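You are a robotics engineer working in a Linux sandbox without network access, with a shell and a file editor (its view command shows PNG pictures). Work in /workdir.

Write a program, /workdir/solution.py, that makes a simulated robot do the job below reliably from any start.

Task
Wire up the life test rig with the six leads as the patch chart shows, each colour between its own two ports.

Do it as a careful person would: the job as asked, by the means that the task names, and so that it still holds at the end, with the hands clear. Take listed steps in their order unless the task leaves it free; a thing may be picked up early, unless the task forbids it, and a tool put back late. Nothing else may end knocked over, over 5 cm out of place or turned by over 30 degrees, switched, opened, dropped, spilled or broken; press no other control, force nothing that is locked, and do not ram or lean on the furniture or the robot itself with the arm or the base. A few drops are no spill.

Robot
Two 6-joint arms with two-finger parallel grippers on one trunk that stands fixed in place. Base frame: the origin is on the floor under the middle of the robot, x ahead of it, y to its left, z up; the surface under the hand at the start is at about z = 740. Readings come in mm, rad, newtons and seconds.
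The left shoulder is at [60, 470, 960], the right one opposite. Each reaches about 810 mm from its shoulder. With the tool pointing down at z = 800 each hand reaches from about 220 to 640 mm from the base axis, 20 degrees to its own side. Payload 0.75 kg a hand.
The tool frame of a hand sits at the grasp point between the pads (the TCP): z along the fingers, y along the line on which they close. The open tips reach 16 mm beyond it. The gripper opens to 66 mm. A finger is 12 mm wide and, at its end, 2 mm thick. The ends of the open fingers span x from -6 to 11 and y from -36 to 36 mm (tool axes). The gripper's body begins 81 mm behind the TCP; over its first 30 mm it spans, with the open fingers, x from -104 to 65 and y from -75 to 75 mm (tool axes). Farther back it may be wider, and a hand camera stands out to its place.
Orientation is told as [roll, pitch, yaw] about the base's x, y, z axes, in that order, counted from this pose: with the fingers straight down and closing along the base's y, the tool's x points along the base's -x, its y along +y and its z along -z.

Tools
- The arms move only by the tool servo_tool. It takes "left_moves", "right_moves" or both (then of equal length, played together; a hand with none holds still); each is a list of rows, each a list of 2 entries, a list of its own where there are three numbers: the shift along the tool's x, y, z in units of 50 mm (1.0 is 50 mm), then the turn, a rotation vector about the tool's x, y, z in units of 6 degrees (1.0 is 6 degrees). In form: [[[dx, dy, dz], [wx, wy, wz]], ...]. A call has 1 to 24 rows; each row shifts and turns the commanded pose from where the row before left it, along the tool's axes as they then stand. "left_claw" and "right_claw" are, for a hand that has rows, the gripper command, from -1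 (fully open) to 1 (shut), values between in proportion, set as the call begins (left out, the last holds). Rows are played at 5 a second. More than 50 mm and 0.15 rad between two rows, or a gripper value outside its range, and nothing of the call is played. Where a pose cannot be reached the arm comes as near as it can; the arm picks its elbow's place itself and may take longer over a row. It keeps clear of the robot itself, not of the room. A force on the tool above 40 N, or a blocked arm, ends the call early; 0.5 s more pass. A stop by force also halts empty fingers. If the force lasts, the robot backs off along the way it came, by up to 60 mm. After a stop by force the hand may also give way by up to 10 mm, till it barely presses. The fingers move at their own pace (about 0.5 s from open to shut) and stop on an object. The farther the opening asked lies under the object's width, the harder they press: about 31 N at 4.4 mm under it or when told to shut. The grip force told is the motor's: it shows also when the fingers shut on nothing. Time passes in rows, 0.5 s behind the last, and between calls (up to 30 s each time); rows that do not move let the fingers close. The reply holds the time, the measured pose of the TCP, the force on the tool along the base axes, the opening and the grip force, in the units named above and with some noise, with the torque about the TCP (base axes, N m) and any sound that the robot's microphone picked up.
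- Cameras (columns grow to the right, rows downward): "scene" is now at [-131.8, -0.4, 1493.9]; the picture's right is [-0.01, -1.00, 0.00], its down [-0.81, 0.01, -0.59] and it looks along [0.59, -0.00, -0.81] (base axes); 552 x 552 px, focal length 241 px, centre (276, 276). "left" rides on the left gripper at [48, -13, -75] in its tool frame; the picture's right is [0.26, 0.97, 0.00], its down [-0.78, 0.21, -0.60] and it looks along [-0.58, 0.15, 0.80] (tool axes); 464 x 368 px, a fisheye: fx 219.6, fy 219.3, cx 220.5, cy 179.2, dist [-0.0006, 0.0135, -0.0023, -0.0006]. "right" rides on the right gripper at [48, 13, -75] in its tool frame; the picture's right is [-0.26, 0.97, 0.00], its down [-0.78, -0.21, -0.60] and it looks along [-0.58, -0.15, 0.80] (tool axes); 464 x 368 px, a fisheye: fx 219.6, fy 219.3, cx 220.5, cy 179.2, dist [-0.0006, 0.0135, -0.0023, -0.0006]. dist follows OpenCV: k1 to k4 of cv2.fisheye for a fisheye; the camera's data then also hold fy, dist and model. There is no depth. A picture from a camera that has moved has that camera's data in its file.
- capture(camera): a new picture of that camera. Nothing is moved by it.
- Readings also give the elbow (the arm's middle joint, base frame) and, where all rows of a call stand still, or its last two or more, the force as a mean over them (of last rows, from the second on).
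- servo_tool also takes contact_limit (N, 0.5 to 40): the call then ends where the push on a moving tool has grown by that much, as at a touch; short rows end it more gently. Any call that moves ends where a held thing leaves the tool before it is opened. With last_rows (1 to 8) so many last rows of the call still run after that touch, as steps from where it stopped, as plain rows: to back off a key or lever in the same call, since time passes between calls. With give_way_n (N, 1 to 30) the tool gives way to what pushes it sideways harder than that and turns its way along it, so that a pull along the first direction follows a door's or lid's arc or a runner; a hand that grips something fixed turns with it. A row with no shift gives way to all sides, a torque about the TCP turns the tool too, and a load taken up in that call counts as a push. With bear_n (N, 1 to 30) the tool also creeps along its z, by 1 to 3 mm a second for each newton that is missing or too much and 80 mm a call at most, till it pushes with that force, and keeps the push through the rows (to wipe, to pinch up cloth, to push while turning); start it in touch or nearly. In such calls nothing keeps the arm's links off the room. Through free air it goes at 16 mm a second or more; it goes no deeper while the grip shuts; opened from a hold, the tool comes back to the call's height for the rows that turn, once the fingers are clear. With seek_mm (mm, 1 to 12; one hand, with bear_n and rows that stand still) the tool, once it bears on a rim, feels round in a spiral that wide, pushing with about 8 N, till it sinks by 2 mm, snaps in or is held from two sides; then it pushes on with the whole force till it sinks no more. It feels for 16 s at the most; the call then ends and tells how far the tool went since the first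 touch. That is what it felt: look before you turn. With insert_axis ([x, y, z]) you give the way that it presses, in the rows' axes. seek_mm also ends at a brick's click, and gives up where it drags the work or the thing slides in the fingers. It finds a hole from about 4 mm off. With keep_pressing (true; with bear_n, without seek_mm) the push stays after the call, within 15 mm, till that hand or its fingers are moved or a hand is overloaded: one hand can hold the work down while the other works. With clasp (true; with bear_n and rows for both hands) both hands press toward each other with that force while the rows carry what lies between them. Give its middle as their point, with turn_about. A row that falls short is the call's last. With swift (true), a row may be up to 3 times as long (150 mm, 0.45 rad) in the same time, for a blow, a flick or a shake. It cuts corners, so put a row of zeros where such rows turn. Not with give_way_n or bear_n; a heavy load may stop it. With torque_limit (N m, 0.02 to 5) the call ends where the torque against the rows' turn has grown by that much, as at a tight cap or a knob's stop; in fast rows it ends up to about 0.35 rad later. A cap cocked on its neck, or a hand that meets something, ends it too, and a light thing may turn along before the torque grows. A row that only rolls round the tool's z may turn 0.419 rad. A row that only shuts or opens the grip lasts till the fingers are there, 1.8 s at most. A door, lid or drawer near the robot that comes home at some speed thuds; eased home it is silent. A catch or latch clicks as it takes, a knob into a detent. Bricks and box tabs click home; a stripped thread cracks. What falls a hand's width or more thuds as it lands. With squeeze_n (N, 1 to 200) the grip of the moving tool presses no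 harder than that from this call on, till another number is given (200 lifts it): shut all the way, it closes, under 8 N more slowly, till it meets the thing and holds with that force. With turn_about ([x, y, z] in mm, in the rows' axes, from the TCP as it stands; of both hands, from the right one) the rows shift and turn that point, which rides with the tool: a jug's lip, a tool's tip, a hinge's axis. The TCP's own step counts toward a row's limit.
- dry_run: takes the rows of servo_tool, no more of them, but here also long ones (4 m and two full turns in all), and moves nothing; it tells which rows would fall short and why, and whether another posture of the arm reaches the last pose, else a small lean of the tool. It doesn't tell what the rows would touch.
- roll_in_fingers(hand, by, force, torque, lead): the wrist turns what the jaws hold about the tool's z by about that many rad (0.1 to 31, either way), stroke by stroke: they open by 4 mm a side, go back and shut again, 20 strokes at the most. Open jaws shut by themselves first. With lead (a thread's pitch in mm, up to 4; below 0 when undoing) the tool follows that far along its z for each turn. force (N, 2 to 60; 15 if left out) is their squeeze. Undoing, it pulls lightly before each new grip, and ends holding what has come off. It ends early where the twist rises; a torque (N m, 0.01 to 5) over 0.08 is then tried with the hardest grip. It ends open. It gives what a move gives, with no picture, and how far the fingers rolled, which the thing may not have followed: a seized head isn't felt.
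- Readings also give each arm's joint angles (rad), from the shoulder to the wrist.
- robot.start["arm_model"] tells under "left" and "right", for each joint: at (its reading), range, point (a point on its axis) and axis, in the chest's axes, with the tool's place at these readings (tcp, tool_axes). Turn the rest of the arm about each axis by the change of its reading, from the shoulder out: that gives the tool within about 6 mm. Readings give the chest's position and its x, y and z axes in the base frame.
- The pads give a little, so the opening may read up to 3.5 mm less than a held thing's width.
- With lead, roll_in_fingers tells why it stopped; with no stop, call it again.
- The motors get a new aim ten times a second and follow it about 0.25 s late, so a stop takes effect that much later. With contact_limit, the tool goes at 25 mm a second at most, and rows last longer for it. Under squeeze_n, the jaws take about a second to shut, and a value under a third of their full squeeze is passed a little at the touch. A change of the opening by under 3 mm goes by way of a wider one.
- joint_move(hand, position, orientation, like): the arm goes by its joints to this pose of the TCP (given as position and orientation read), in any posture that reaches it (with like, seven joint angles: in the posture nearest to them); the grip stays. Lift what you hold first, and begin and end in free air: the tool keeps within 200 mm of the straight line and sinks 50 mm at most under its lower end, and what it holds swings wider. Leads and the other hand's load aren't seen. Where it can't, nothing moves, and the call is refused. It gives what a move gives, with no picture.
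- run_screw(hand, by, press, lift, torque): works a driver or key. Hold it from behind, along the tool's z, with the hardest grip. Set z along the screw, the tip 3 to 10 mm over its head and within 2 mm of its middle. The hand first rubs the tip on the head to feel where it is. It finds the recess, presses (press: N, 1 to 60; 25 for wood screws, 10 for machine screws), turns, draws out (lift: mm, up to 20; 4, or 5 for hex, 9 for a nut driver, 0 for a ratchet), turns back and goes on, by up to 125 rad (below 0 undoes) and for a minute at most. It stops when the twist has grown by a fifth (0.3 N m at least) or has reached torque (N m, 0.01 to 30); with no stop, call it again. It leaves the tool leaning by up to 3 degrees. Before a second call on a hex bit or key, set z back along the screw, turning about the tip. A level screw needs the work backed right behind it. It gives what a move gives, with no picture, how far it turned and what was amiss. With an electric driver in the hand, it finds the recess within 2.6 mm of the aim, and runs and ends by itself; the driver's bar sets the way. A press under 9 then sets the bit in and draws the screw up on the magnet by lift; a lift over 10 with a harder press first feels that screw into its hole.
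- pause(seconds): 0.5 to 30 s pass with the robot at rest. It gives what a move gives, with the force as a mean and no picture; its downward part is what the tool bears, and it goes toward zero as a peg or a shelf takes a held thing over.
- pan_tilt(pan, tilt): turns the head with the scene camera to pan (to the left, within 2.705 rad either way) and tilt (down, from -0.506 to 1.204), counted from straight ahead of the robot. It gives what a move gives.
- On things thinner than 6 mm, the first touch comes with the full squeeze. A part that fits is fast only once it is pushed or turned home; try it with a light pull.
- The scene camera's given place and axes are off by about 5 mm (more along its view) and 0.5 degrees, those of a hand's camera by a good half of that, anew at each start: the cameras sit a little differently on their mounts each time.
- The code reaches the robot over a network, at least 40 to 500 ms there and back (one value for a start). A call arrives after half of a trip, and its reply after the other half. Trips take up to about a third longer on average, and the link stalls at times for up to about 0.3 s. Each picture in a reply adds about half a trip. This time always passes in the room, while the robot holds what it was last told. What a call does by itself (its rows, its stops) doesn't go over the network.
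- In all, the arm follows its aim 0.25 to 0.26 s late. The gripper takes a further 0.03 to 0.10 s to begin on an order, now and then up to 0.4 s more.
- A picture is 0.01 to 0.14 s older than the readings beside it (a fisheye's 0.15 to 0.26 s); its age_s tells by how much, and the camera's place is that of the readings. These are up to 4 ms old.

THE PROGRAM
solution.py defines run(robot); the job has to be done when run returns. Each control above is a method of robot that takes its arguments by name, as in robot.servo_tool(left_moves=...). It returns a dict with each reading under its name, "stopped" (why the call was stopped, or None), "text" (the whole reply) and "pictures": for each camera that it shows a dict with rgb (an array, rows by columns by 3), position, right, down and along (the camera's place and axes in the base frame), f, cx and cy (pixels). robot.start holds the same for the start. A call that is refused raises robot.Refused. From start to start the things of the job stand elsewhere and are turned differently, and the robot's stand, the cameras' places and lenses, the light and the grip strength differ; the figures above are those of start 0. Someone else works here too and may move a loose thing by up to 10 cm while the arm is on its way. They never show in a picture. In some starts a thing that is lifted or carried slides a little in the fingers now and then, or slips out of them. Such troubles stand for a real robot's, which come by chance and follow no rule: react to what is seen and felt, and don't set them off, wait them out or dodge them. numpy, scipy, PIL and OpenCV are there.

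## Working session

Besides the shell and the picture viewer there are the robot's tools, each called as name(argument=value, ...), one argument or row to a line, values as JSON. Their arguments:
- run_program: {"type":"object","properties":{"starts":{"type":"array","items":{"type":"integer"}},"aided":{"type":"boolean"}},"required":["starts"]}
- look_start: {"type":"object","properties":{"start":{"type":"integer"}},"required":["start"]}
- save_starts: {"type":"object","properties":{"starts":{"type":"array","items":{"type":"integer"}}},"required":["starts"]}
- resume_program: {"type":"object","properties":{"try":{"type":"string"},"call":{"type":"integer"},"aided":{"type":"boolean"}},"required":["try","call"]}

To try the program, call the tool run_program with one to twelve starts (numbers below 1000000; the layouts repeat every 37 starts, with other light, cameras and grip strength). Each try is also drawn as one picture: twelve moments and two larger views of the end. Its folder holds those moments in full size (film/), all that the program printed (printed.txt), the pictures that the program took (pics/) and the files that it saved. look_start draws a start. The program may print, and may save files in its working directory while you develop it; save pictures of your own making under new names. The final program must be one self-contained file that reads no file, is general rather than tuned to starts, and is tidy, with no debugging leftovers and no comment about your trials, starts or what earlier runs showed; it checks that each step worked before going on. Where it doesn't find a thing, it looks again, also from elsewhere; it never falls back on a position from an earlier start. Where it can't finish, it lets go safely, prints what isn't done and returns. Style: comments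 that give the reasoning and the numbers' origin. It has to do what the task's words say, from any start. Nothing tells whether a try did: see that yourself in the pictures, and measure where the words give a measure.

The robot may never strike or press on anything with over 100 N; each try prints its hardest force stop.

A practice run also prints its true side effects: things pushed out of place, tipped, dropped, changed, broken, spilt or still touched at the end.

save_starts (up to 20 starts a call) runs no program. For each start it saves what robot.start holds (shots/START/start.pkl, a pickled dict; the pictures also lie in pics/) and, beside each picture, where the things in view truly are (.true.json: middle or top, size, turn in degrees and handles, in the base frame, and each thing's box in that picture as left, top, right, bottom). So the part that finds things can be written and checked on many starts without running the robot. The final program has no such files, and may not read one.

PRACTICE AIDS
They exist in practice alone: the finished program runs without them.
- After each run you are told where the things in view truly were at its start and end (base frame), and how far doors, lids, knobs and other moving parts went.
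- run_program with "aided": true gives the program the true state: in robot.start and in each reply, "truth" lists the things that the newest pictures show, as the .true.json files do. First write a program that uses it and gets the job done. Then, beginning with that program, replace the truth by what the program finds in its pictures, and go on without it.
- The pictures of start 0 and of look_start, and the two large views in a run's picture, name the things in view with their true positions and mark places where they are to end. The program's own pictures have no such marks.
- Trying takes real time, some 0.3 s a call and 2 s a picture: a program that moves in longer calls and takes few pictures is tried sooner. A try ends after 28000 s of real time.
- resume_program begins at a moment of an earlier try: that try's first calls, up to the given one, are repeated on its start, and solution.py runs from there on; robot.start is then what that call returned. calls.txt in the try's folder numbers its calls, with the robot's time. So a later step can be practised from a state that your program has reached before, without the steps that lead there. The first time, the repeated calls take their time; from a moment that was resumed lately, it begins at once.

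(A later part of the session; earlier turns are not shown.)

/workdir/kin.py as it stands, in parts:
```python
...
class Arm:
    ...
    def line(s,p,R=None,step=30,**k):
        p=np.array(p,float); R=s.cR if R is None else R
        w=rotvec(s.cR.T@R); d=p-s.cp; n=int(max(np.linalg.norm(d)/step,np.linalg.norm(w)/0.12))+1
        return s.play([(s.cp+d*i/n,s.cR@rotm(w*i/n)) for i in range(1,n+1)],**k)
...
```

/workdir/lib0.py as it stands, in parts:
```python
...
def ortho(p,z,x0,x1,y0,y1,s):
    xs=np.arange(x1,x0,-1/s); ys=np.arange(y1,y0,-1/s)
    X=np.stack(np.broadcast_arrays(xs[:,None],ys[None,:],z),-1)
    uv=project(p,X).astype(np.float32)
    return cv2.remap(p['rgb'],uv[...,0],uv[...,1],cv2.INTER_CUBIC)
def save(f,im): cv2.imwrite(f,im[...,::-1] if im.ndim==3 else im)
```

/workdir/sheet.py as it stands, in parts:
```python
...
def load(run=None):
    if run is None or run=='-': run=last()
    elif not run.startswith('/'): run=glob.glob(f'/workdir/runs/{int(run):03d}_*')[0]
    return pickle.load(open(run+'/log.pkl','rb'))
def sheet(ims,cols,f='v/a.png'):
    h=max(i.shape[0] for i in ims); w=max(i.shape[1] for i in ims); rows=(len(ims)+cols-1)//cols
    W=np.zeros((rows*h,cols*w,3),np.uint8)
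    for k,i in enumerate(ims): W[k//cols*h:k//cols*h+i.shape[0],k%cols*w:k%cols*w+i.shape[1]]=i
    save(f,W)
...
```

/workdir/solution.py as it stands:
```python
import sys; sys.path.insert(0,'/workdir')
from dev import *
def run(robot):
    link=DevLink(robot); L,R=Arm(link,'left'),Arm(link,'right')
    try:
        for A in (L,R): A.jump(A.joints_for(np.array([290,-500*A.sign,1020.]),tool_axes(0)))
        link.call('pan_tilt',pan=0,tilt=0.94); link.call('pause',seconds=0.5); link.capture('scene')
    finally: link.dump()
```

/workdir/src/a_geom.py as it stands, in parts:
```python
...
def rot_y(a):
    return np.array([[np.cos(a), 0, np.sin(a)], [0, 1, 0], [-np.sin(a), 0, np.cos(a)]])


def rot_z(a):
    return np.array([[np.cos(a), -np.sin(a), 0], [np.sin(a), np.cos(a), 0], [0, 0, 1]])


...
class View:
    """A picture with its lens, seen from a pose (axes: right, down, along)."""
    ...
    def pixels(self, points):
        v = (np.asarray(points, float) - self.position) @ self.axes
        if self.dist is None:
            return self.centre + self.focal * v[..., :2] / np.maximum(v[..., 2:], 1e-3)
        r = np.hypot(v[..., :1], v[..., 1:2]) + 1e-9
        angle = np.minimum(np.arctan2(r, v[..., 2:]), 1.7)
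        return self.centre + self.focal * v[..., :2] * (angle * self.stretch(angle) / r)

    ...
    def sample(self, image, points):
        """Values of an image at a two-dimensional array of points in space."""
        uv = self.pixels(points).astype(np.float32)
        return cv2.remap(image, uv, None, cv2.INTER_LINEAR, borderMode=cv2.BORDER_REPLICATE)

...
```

View /workdir/start0/pics/000_scene.png

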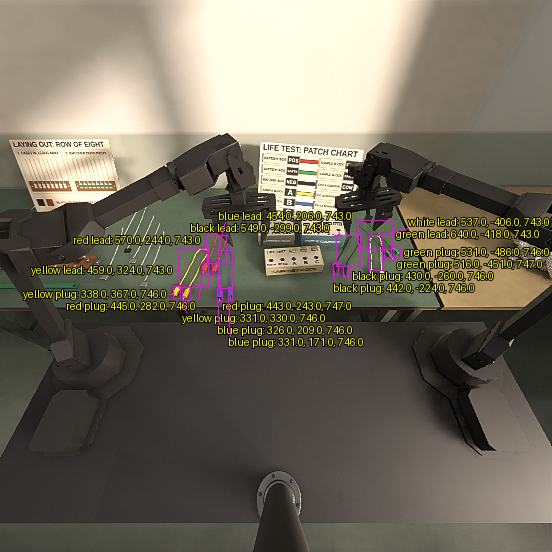

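```bash
cd /workdir; cat lib0.py; cat t_plug.py; ls runs; python3 sheet.py 17 1 1 0:1 ; python3 - <<'E'
import pickle
log,pics=pickle.load(open('runs/017_start3/log.pkl','rb'))
for t in pics[0]['truth']: print(t)
E
```

```text
import numpy as np, cv2, pickle, json
from scipy.spatial.transform import Rotation as Rot
def camR(p): return np.array([p['right'],p['down'],p['along']],float).T
def project(p,X):
    X=np.asarray(X,float); v=(X-np.array(p['position']))@camR(p)
    if p.get('model')=='fisheye':
        r=np.hypot(v[...,0],v[...,1])+1e-9; th=np.arctan2(r,v[...,2]); k=p['dist']
        t=th*(1+k[0]*th**2+k[1]*th**4+k[2]*th**6+k[3]*th**8)
        return np.stack([p['cx']+p['f']*t*v[...,0]/r,p['cy']+p['fy']*t*v[...,1]/r],-1)
    return np.stack([p['cx']+p['f']*v[...,0]/v[...,2],p['cy']+p['f']*v[...,1]/v[...,2]],-1)
def ray(p,uv):
    uv=np.asarray(uv,float)
    a=(uv[...,0]-p['cx'])/p['f']; b=(uv[...,1]-p['cy'])/p.get('fy',p['f'])
    if p.get('model')=='fisheye':
        t=np.hypot(a,b)+1e-12; th=t.copy(); k=p['dist']
        for _ in range(8): th=t/(1+k[0]*th**2+k[1]*th**4+k[2]*th**6+k[3]*th**8)
        v=np.stack([np.sin(th)*a/t,np.sin(th)*b/t,np.cos(th)],-1)
    else:
        v=np.stack([a,b,np.ones_like(a)],-1); v/=np.linalg.norm(v,axis=-1,keepdims=True)
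    return v@camR(p).T
def onz(p,uv,z):
    d=ray(p,uv); o=np.array(p['position']); return o+d*((z-o[2])/d[...,2:3])
def ortho(p,z,x0,x1,y0,y1,s):
    xs=np.arange(x1,x0,-1/s); ys=np.arange(y1,y0,-1/s)
    X=np.stack(np.broadcast_arrays(xs[:,None],ys[None,:],z),-1)
    uv=project(p,X).astype(np.float32)
    return cv2.remap(p['rgb'],uv[...,0],uv[...,1],cv2.INTER_CUBIC)
def save(f,im): cv2.imwrite(f,im[...,::-1] if im.ndim==3 else im)
from dev import *
from sheet import sheet,ortho
B=mk(); ims=[]; PO=pickle.load(open('boxes.pkl','rb'))
for s in list(range(1,13)):
    p=pickle.load(open(f'runs/017_start{s}/log.pkl','rb'))[1][0]; V=View(p); t=time.time()
    for b,q in zip(B,PO[s]): b.pose=q
    cover=[Solid(b.to_base(corners(*[(-d/2-5,d/2+5) for d in b.size[:2]],(-b.size[2],3)))) for b in B]+[Solid(corners((-300,178),(-800,800),(700,838)))]
    x=max(b.pose[0] for b in B)+45; y=(B[1].pose[1]+B[2].pose[1])/2
    cover.append(Solid(corners((x,x+150),(y-260,y+260),(740,1100))))
    line=''
    for c in ['red','yellow','blue','green','white','black']:
        f=find_plugs(V,c,(430,30),(230,560),cover); T=[t for t in p['truth'] if t['name']==c+' plug']; line+=' '+c[:3]+':'
        for q in f[:4]:
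            if T:
                t=min(T,key=lambda t:norm(q.place-t['centre'])); d=norm(q.place-t['centre']); a=np.degrees(wrap(q.angle-rad(t['yaw']-90)))
            else: d=99
            line+=' %.0f'%(100*q.score)+('(%d,%d)'%(d,a) if d<22 else '[%d,%d,%d]'%(*q.place[:2],np.degrees(q.angle)))
    print(s,line)
003_start0
004_start0
005_start1
006_start0
007_start0
007_start37
007_start74
008_start0
009_start0
010_start0
011_start0
012_start0
013_start0
014_start0
015_start0
016_start0
017_start1
017_start10
017_start11
017_start12
017_start2
017_start3
017_start4
017_start5
017_start6
017_start7
017_start8
017_start9
{'name': 'red lead', 'centre': [584.0, 478.0, 744.0], 'corners': [[661.0, 523.0, 742.0], [643.0, 544.0, 742.0], [486.0, 435.0, 746.0], [518.0, 403.0, 746.0]], 'top_z': 747.0}
{'name': 'red plug', 'centre': [466.0, 420.0, 746.0], 'size': [13.0, 13.0, 54.0], 'yaw': -54.0, 'tilt': 90, 'foot_top_z': [740.0, 753.0]}
{'name': 'green lead', 'centre': [461.0, -328.0, 743.0], 'corners': [[551.0, -333.0, 742.0], [545.0, -307.0, 742.0], [355.0, -321.0, 746.0], [365.0, -358.0, 746.0]], 'top_z': 747.0}
{'name': 'green plug', 'centre': [331.0, -328.0, 746.0], 'size': [13.0, 13.0, 54.0], 'yaw': -74.0, 'tilt': 90, 'foot_top_z': [740.0, 753.0]}
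{'name': 'green plug', 'centre': [341.0, -364.0, 746.0], 'size': [13.0, 13.0, 54.0], 'yaw': -74.0, 'tilt': 90, 'foot_top_z': [740.0, 753.0]}
{'name': 'black lead', 'centre': [500.0, -192.0, 748.0], 'corners': [[577.0, -212.0, 747.0], [422.0, -126.0, 746.0], [403.0, -159.0, 746.0], [560.0, -249.0, 752.0]], 'top_z': 756.0}
{'name': 'black plug', 'centre': [400.0, -114.0, 746.0], 'size': [13.0, 13.0, 54.0], 'yaw': -120.0, 'tilt': 90, 'foot_top_z': [740.0, 753.0]}
{'name': 'black plug', 'centre': [381.0, -146.0, 746.0], 'size': [13.0, 13.0, 54.0], 'yaw': -120.0, 'tilt': 90, 'foot_top_z': [740.0, 753.0]}
{'name': 'yellow lead', 'centre': [597.0, 471.0, 744.0], 'corners': [[686.0, 454.0, 744.0], [507.0, 522.0, 747.0], [496.0, 489.0, 748.0], [675.0, 426.0, 742.0]], 'top_z': 749.0}
{'name': 'yellow plug', 'centre': [484.0, 533.0, 746.0], 'size': [13.0, 13.0, 54.0], 'yaw': -115.0, 'tilt': 90, 'foot_top_z': [740.0, 753.0]}
{'name': 'yellow plug', 'centre': [473.0, 498.0, 747.0], 'size': [13.0, 13.0, 54.0], 'yaw': -110.0, 'tilt': 88, 'foot_top_z': [739.0, 755.0]}
{'name': 'blue lead', 'centre': [407.0, 350.0, 743.0], 'corners': [[495.0, 339.0, 742.0], [494.0, 365.0, 742.0], [301.0, 359.0, 746.0], [312.0, 323.0, 746.0]], 'top_z': 747.0}
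{'name': 'blue plug', 'centre': [277.0, 352.0, 746.0], 'size': [13.0, 13.0, 54.0], 'yaw': -74.0, 'tilt': 90, 'foot_top_z': [740.0, 753.0]}
{'name': 'blue plug', 'centre': [288.0, 315.0, 746.0], 'size': [13.0, 13.0, 54.0], 'yaw': -74.0, 'tilt': 90, 'foot_top_z': [740.0, 753.0]}
{'name': 'white lead', 'centre': [616.0, -171.0, 743.0], 'corners': [[695.0, -132.0, 742.0], [680.0, -110.0, 742.0], [522.0, -215.0, 746.0], [545.0, -246.0, 746.0]], 'top_z': 747.0}
{'name': 'white plug', 'centre': [502.0, -230.0, 746.0], 'size': [13.0, 13.0, 54.0], 'yaw': -54.0, 'tilt': 90, 'foot_top_z': [740.0, 753.0]}
```

```bash
cd /workdir; cat > t_lay.py <<'E'
from dev import *
from sheet import sheet,ortho
ims=[]
for s in range(1,13):
    p=pickle.load(open(f'runs/017_start{s}/log.pkl','rb'))[1][0]
    im=ortho(p,746,180,780,-560,620,0.55); cv2.putText(im,str(s),(5,20),0,0.7,(255,255,0),2); ims.append(im)
sheet(ims,3)
E
python3 t_lay.py
```

```text
(no output)
```

View /workdir/v/a.png

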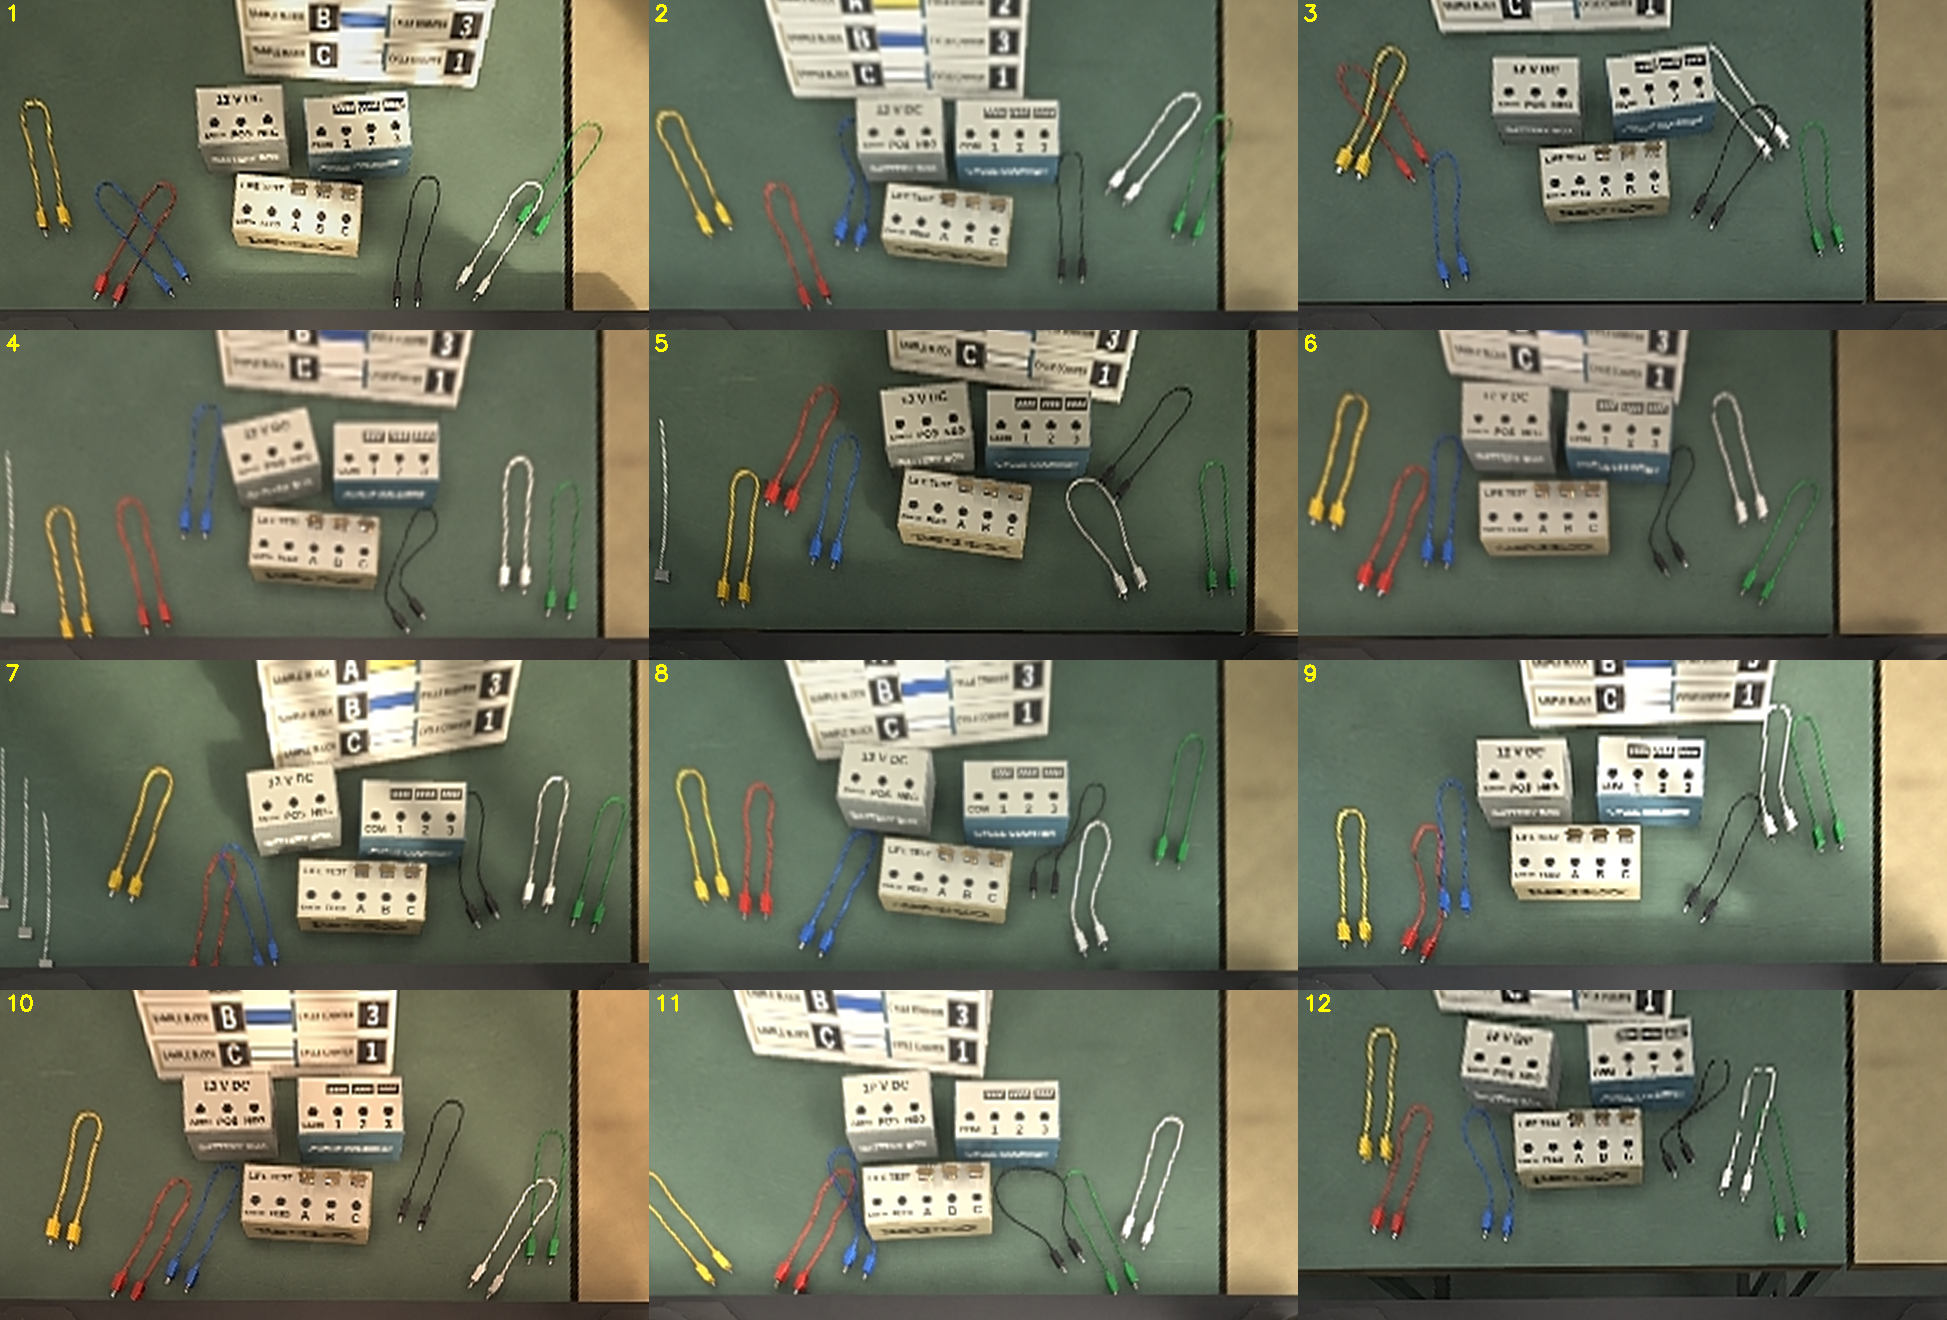

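```bash
cd /workdir; for r in 13 14 15 16; do echo == $r; python3 - <<E
from sheet import *
try:
    l,p=load('$r'); print([(i,x['tag']) for i,x in enumerate(p)])
except Exception as e: print(e)
E
done; cut -c1-190 runs/016_start0/log.txt | tail -45; ls runs/016_start0
```

```text
== 13
[(0, ''), (1, '')]
== 14
[]
== 15
[(0, ''), (1, ''), (2, ''), (3, ''), (4, '1'), (5, '3'), (6, '5'), (7, '7'), (8, '9'), (9, '11')]
== 16
[(0, '3'), (1, '6'), (2, '9'), (3, '12'), (4, '15'), (5, '18'), (6, '21'), (7, '25'), (8, '25'), (9, '25'), (10, '25'), (11, '25'), (12, '25')]
#1 [93.7] left n=2  [451.2, -68.7, 828.2] F [-1.1, -2.0, 8.1] op 11.9  
push 3 tip [-0.37 -0.56 -0.32] grip [-0.51 -0.59 29.68] lead [ 3.  7. -7. -5. -3. -2.] F [-1.1, -2.0, 8.1]
#2 pic 0 left 3
#3 [94.9] left n=2  [449.8, -68.4, 821.6] F [1.0, 2.3, 8.7] op 11.9  
push 6 tip [-2.01 -0.39 -6.87] grip [-1.89 -0.33 23.13] lead [  2.  10.  -8. -16.   6.  15.] F [1.0, 2.3, 8.7]
#4 pic 1 left 6
#5 [96.0] left n=2  [449.8, -68.6, 815.1] F [-1.6, 2.1, 13.5] op 11.9  ['heard: snap']
push 9 tip [ -1.87  -0.21 -13.43] grip [-1.84 -0.34 16.57] lead [  3.  19.  -1. -12.   0.   4.] F [-1.6, 2.1, 13.5]
#6 pic 2 left 9
#7 [97.1] left n=2  [449.9, -68.9, 815.1] F [-7.9, 11.1, 24.8] op 11.9  
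push 12 tip [ -1.51  -0.48 -13.46] grip [-1.63 -0.56 16.54] lead [ 4. 43. -2. -8. -3. -6.] F [-7.9, 11.1, 24.8]
#8 pic 3 left 12
#9 [98.2] left n=2  [450.0, -68.9, 815.1] F [-5.9, 11.6, 27.5] op 11.9  
push 15 tip [ -1.49  -0.41 -13.49] grip [-1.59 -0.55 16.51] lead [  4.  52.   4.  -3.  -6. -14.] F [-5.9, 11.6, 27.5]
#10 pic 4 left 15
#11 [99.4] left n=2  [450.1, -69.0, 815.1] F [-7.9, 11.3, 30.4] op 11.9  
push 18 tip [ -1.31  -0.49 -13.51] grip [-1.46 -0.6  16.49] lead [  4.  63.   5. -12.  -5.  -8.] F [-7.9, 11.3, 30.4]
#12 pic 5 left 18
#13 [100.5] left n=2  [450.3, -69.1, 815.1] F [-9.3, 15.1, 33.4] op 11.9  
push 21 tip [ -1.01  -0.49 -13.51] grip [-1.24 -0.69 16.49] lead [  3.  73.   9. -16.  -5. -12.] F [-9.3, 15.1, 33.4]
#14 pic 6 left 21
#15 [101.7] left n=2  [449.7, -69.9, 814.7] F [-1.3, -1.6, 3.1] op 11.9 stopped in row 2 (left hand): the force on the tool passed its limit at 40 N (the readings are from after the stop); t
push 25 tip [ -1.46  -1.3  -13.92] grip [-1.76 -1.44 16.08] lead [0. 0. 0. 0. 0. 0.] F [-1.3, -1.6, 3.1]
#16 pic 7 left 25
#17 [102.8] left n=2  [449.6, -69.9, 814.8] F [1.4, -4.5, -5.0] op 11.9  
relax tip [ -1.7   -1.33 -13.84] grip [-1.93 -1.44 16.16] lead [ -0. -19.  -4.   5.   1.  -3.] F [1.4, -4.5, -5.0]
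#18 [103.6] left n=1 {'left_claw': 0.21212121212121215} [450.2, -69.5, 815.1] F [1.6, -3.4, -4.8] op 26.1  
open tip [ -1.03  -0.93 -13.51] grip [-1.29 -1.06 16.49] lead [ -1. -19.  -4.   4.   1.  -3.] F [1.6, -3.4, -4.8]
#19 pic 8 left 25
#20 [105.1] left n=4  [425.7, -56.9, 859.6] F [7.1, -12.1, -6.6] op 26.1  
#21 pic 9 left 25
#22 [106.8] left n=5  [366.8, 7.0, 964.6] F [6.5, -10.7, -3.9] op 26.1  
#23 pic 10 left 25
#24 pic 11 right 25
#25 pic 12 scene 25
calls.txt
film
film.png
log.pkl
log.txt
pics
printed.txt
solution.py
```

```bash
cd /workdir; cat runs/016_start0/solution.py; sed -n 1,60p runs/015_start0/solution.py; python3 sheet.py 16 1.3 3 0 1 2 9 10 12
```

```text
import sys; sys.path.insert(0,'/workdir')
from dev import *
K=np.array([130,190,400,100,130,50.])
def run(robot):
    link,L,R,B,tip,along,off=restore(robot,'/workdir/runs/015_start0/state.pkl'); say=link.say
    port=B[0].port('A'); ALL=[1]*6
    def st(t): say(t,'tip',L.point(tip)+off-port,'grip',L.point(tip-30*along)+off-port,'lead',((L.aim-L.q)*1000).round(0),'F',L.reading('ft_force'))
    try:
        entry=L.point(tip)
        for F in (3,6,9,12,15,18,21,25):
            t=L.point(tip); g=L.bring(L.q,tip,np.r_[entry[:2],t[2]-3],along,-UP,ALL)
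            _,_,pl,sp=chain(L.q); tau=np.cross(sp,t-L.shoulder-pl)@[0,0,-F/1000]
            aim=g+tau/K+np.array([0,-7,-9,0,0,0])/1000
            L.play([(L.aim+aim)/2,aim]); st(f'push {F}'); link.tag=str(F); link.capture('left')
        L.play([L.q+[0,-0.02,-0.004,0,0,0]]*2); st('relax')
        L.play([L.aim],opening=26); st('open'); link.capture('left')
        tcp,axes=L.pose(); L.move(L.joints_for(tcp-40*axes[:,2],axes),step=15); link.capture('left')
        tcp,axes=L.pose(); L.move(L.joints_for(tcp+[-60,60,100],axes)); link.capture('left'); link.capture('right'); link.capture('scene')
    finally: link.dump()
import sys; sys.path.insert(0,'/workdir')
from dev import *
def run(robot):
    link,L,R,B,tip,along,off=restore(robot,'/workdir/runs/012_start0/state.pkl'); say=link.say
    port=B[0].port('A'); L.lead=LEAD.copy(); ALL=[1]*6
    def look():
        nonlocal off
        V=L.look(); r=locate(V,B,1.5,0.01)
        if r: off=r[0].position+r[0].axes@V.axes.T@(L.point(tip)-V.position)-L.point(tip)
    def st(t): say(t,'tip',L.point(tip)+off-port,'grip',L.point(tip-30*along)+off-port,'lead',((L.aim-L.q)*1000).round(0),'F',L.reading('ft_force'))
    def arc_miss():
        q=L.bring(L.q,tip,port-off); return q-L.q
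    try:
        L.move(L.bring(L.q,tip,port+[0,0,50],along,-UP,[1,1,1,.1,1,1]))
        b=bearing(port-L.shoulder)+rad(25)
        g=L.bring(L.joints_for(port+[0,0,80],tool_axes(b,rad(-53))),tip,port+[0,0,0],along,-UP,ALL)
        L.move(g+[0,-0.05,0,0,0,0]); look(); st('a')
        L.move(L.bring(L.q,tip,port-off,along,-UP,ALL)+[0,-0.015,0,0,0,0]); look(); st('b')
        aim=L.aim.copy(); m=arc_miss(); aim[[0,2]]=(L.q+m+LEAD[1])[[0,2]]
        for i in range(5):
            back=aim-[0.014,0,0.026,0,0,0]
            L.play([back,back,aim]); m=arc_miss(); say('miss',m*1000); st('c')
            if abs(m[0])<0.0007 and abs(m[2])<0.0015: break
            aim[[0,2]]+=m[[0,2]]
        look(); st('d')
        aim=L.aim.copy(); aim[0]=L.q[0]; aim[2]=L.q[2]-0.004; aim[1]+=arc_miss()[1]+0.008
        L.play([L.aim+(aim-L.aim)*t for t in (0.4,0.7,1)]); st('in'); look()
        pickle.dump((L,R,B,tip,along,off),open('state.pkl','wb')); say('state at',len(link.log))
        L.aim[2]+=0; pre=np.array([0,0,-0.005,0,0,0])
        for i in range(12):
            depth=(port-off-L.point(tip))[2]
            g=L.bring(L.q,tip,port-off-[0,0,depth+2.5],along,-UP,ALL)
            L.play([L.aim+g-L.q+pre]); pre=0; st('push'); link.tag=str(i)
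            if i%2: link.capture('left')
            if L.reading('ft_force')[2]>26: break
    finally: link.dump()
```

View /workdir/v/a.png

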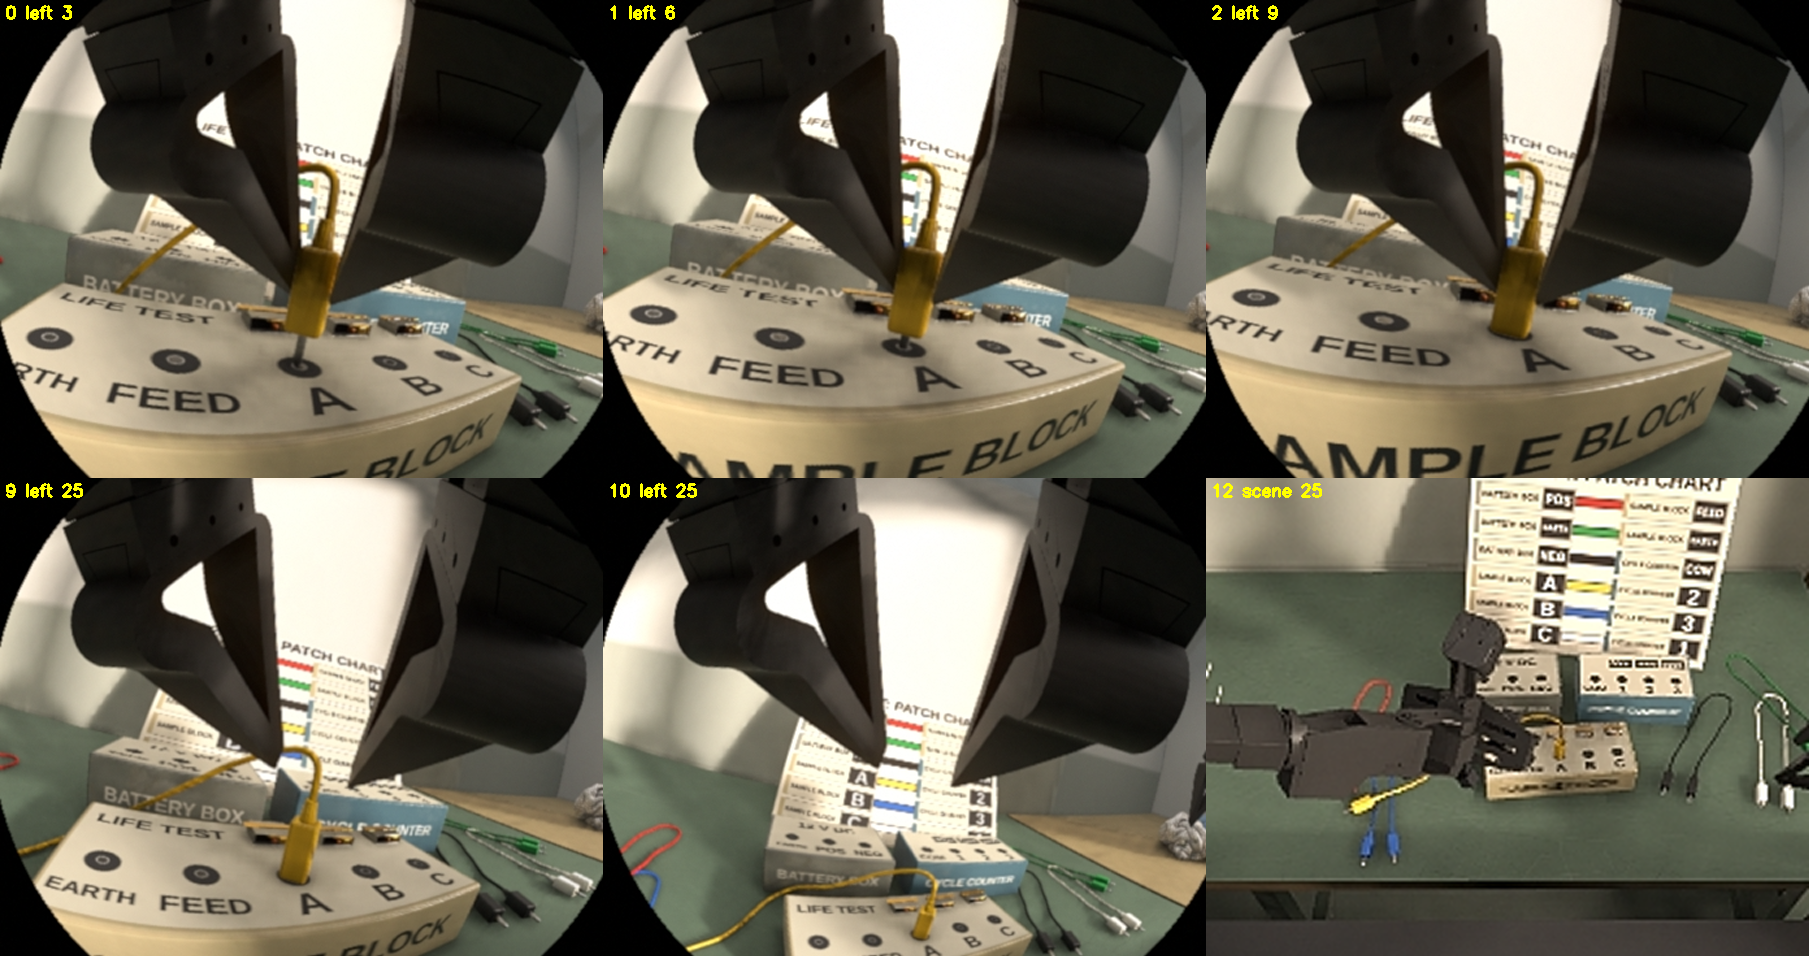

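```bash
cd /workdir; ls shots/3 shots/3/pics; python3 - <<'E'
import json,glob
for s in (0,3):
    for f in sorted(glob.glob(f'shots/{s}/pics/*scene*.true.json')):
        d=json.load(open(f)); 
        for t in (d if isinstance(d,list) else d.get('things',d)):
            if 'plug' not in t['name'] and 'lead' not in t['name']: print(s,t)
E
```

```text
shots/3:
pics
start.pkl

shots/3/pics:
000_left.json
000_left.png
000_left.true.json
000_right.json
000_right.png
000_right.true.json
000_scene.json
000_scene.png
000_scene.true.json
```

```bash
cd /workdir; cat > t_chart0.py <<'E'
from dev import *
from sheet import sheet
ims=[]
for s in (1,2,4,7,9,12):
    p=pickle.load(open(f'runs/017_start{s}/log.pkl','rb'))[1][0]; V=View(p); PO=pickle.load(open('boxes.pkl','rb'))[s]
    c=V.pixels([PO[1][0]+120,(PO[1][1]+PO[2][1])/2,900]).astype(int)
    ims.append(cv2.resize(p['rgb'][c[1]-62:c[1]+62,c[0]-75:c[0]+75],None,fx=4,fy=4,interpolation=cv2.INTER_CUBIC))
sheet(ims,3)
E
python3 t_chart0.py
```

```text
(no output)
```

View /workdir/v/a.png

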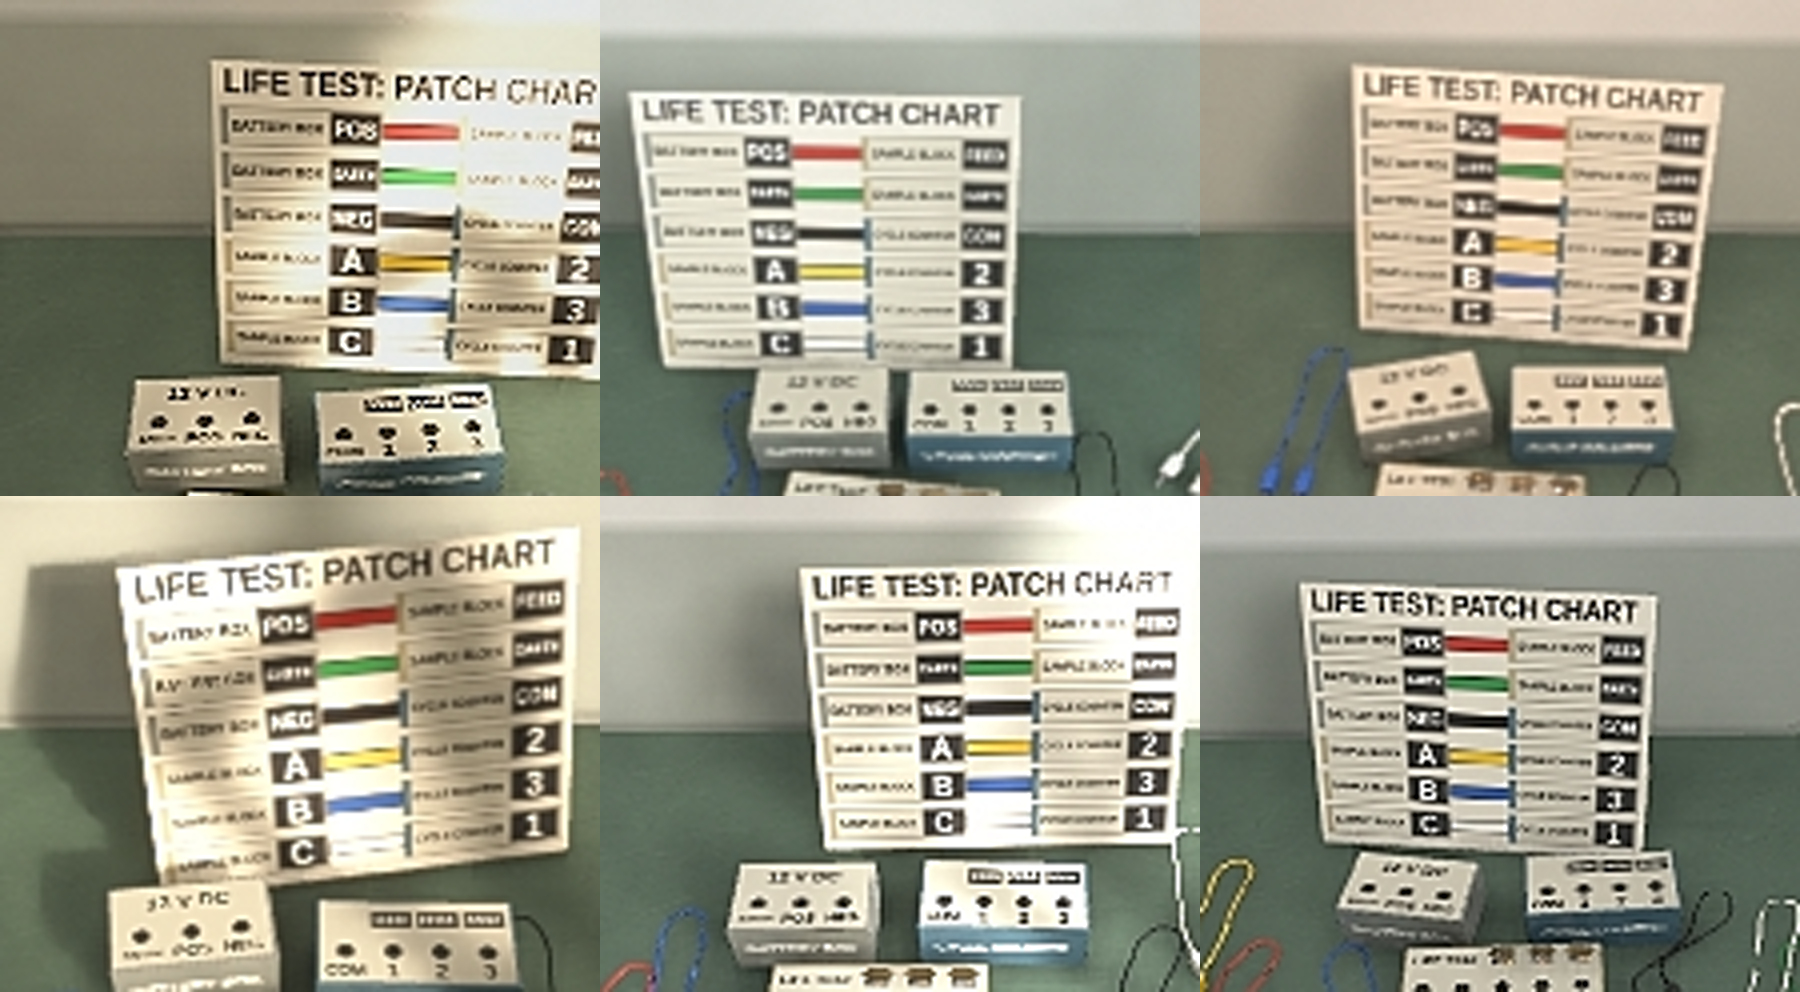

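```bash
cd /workdir; cat > t_chart1.py <<'E'
from dev import *
from sheet import sheet,save
PO=pickle.load(open('boxes.pkl','rb'))
P={s:pickle.load(open(f'runs/017_start{s}/log.pkl','rb'))[1][0] for s in range(1,13)}
C={2:[(30,93),(420,98),(412,368),(62,366)],4:[(152,66),(523,86),(489,350),(160,327)],7:[(115,72),(578,32),(566,354),(166,394)],12:[(100,88),(458,102),(441,358),(122,345)]}
def pl(p,uv):
    x,y,yaw,lean=p[:4]; R=rot_z(yaw)@rot_y(lean); return np.c_[0*uv[:,0],uv]@R.T+[x,y,740]
obs={}
for s,c in C.items():
    V=View(P[s]); o=V.pixels([PO[s][1][0]+120,(PO[s][1][1]+PO[s][2][1])/2,900]).astype(int)
    obs[s]=(V,(np.array(c)+.5)/4-.5+o-[75,62])
def res(x):
    W,H,lean=x[:3]; uv=np.array([[W/2,H],[-W/2,H],[-W/2,0],[W/2,0]])
    return np.concatenate([(V.pixels(pl(np.r_[x[3+3*i:6+3*i],lean],uv))-c).ravel() for i,(V,c) in enumerate(obs.values())])
r=least_squares(res,np.r_[420,300,0.2,[700,0,0]*4]); print(r.x,np.abs(r.fun).max())
W,H,lean=r.x[:3]
g=np.stack(np.meshgrid(np.arange(230,-230,-1.),np.arange(340,-20,-1.)),-1)
def rect(V,p): return V.sample(V.rgb,pl(p,g.reshape(-1,2)).reshape(*g.shape[:2],3))
ims=[rect(V,np.r_[r.x[3+3*i:6+3*i],lean]) for i,(V,c) in enumerate(obs.values())]
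m=np.mean(ims,0).astype(np.uint8)
m=cv2.resize(m,None,fx=3,fy=3,interpolation=cv2.INTER_CUBIC)
for u in range(-200,201,50): cv2.putText(m,str(u),((230-u)*3,20),0,.5,(255,0,0)); cv2.line(m,((230-u)*3,0),((230-u)*3,40),(255,0,0))
for v in range(0,341,25): cv2.putText(m,str(v),(0,(340-v)*3),0,.5,(255,0,0)); cv2.line(m,(0,(340-v)*3),(50,(340-v)*3),(255,0,0))
save('v/a.png',m)
E
python3 t_chart1.py
```

```text
[425.08 301.12   0.54 608.78 150.77  -0.02 670.17   0.67  -0.1  611.07 -90.22   0.15 740.76 156.14  -0.07] 1.1735824259579886
```

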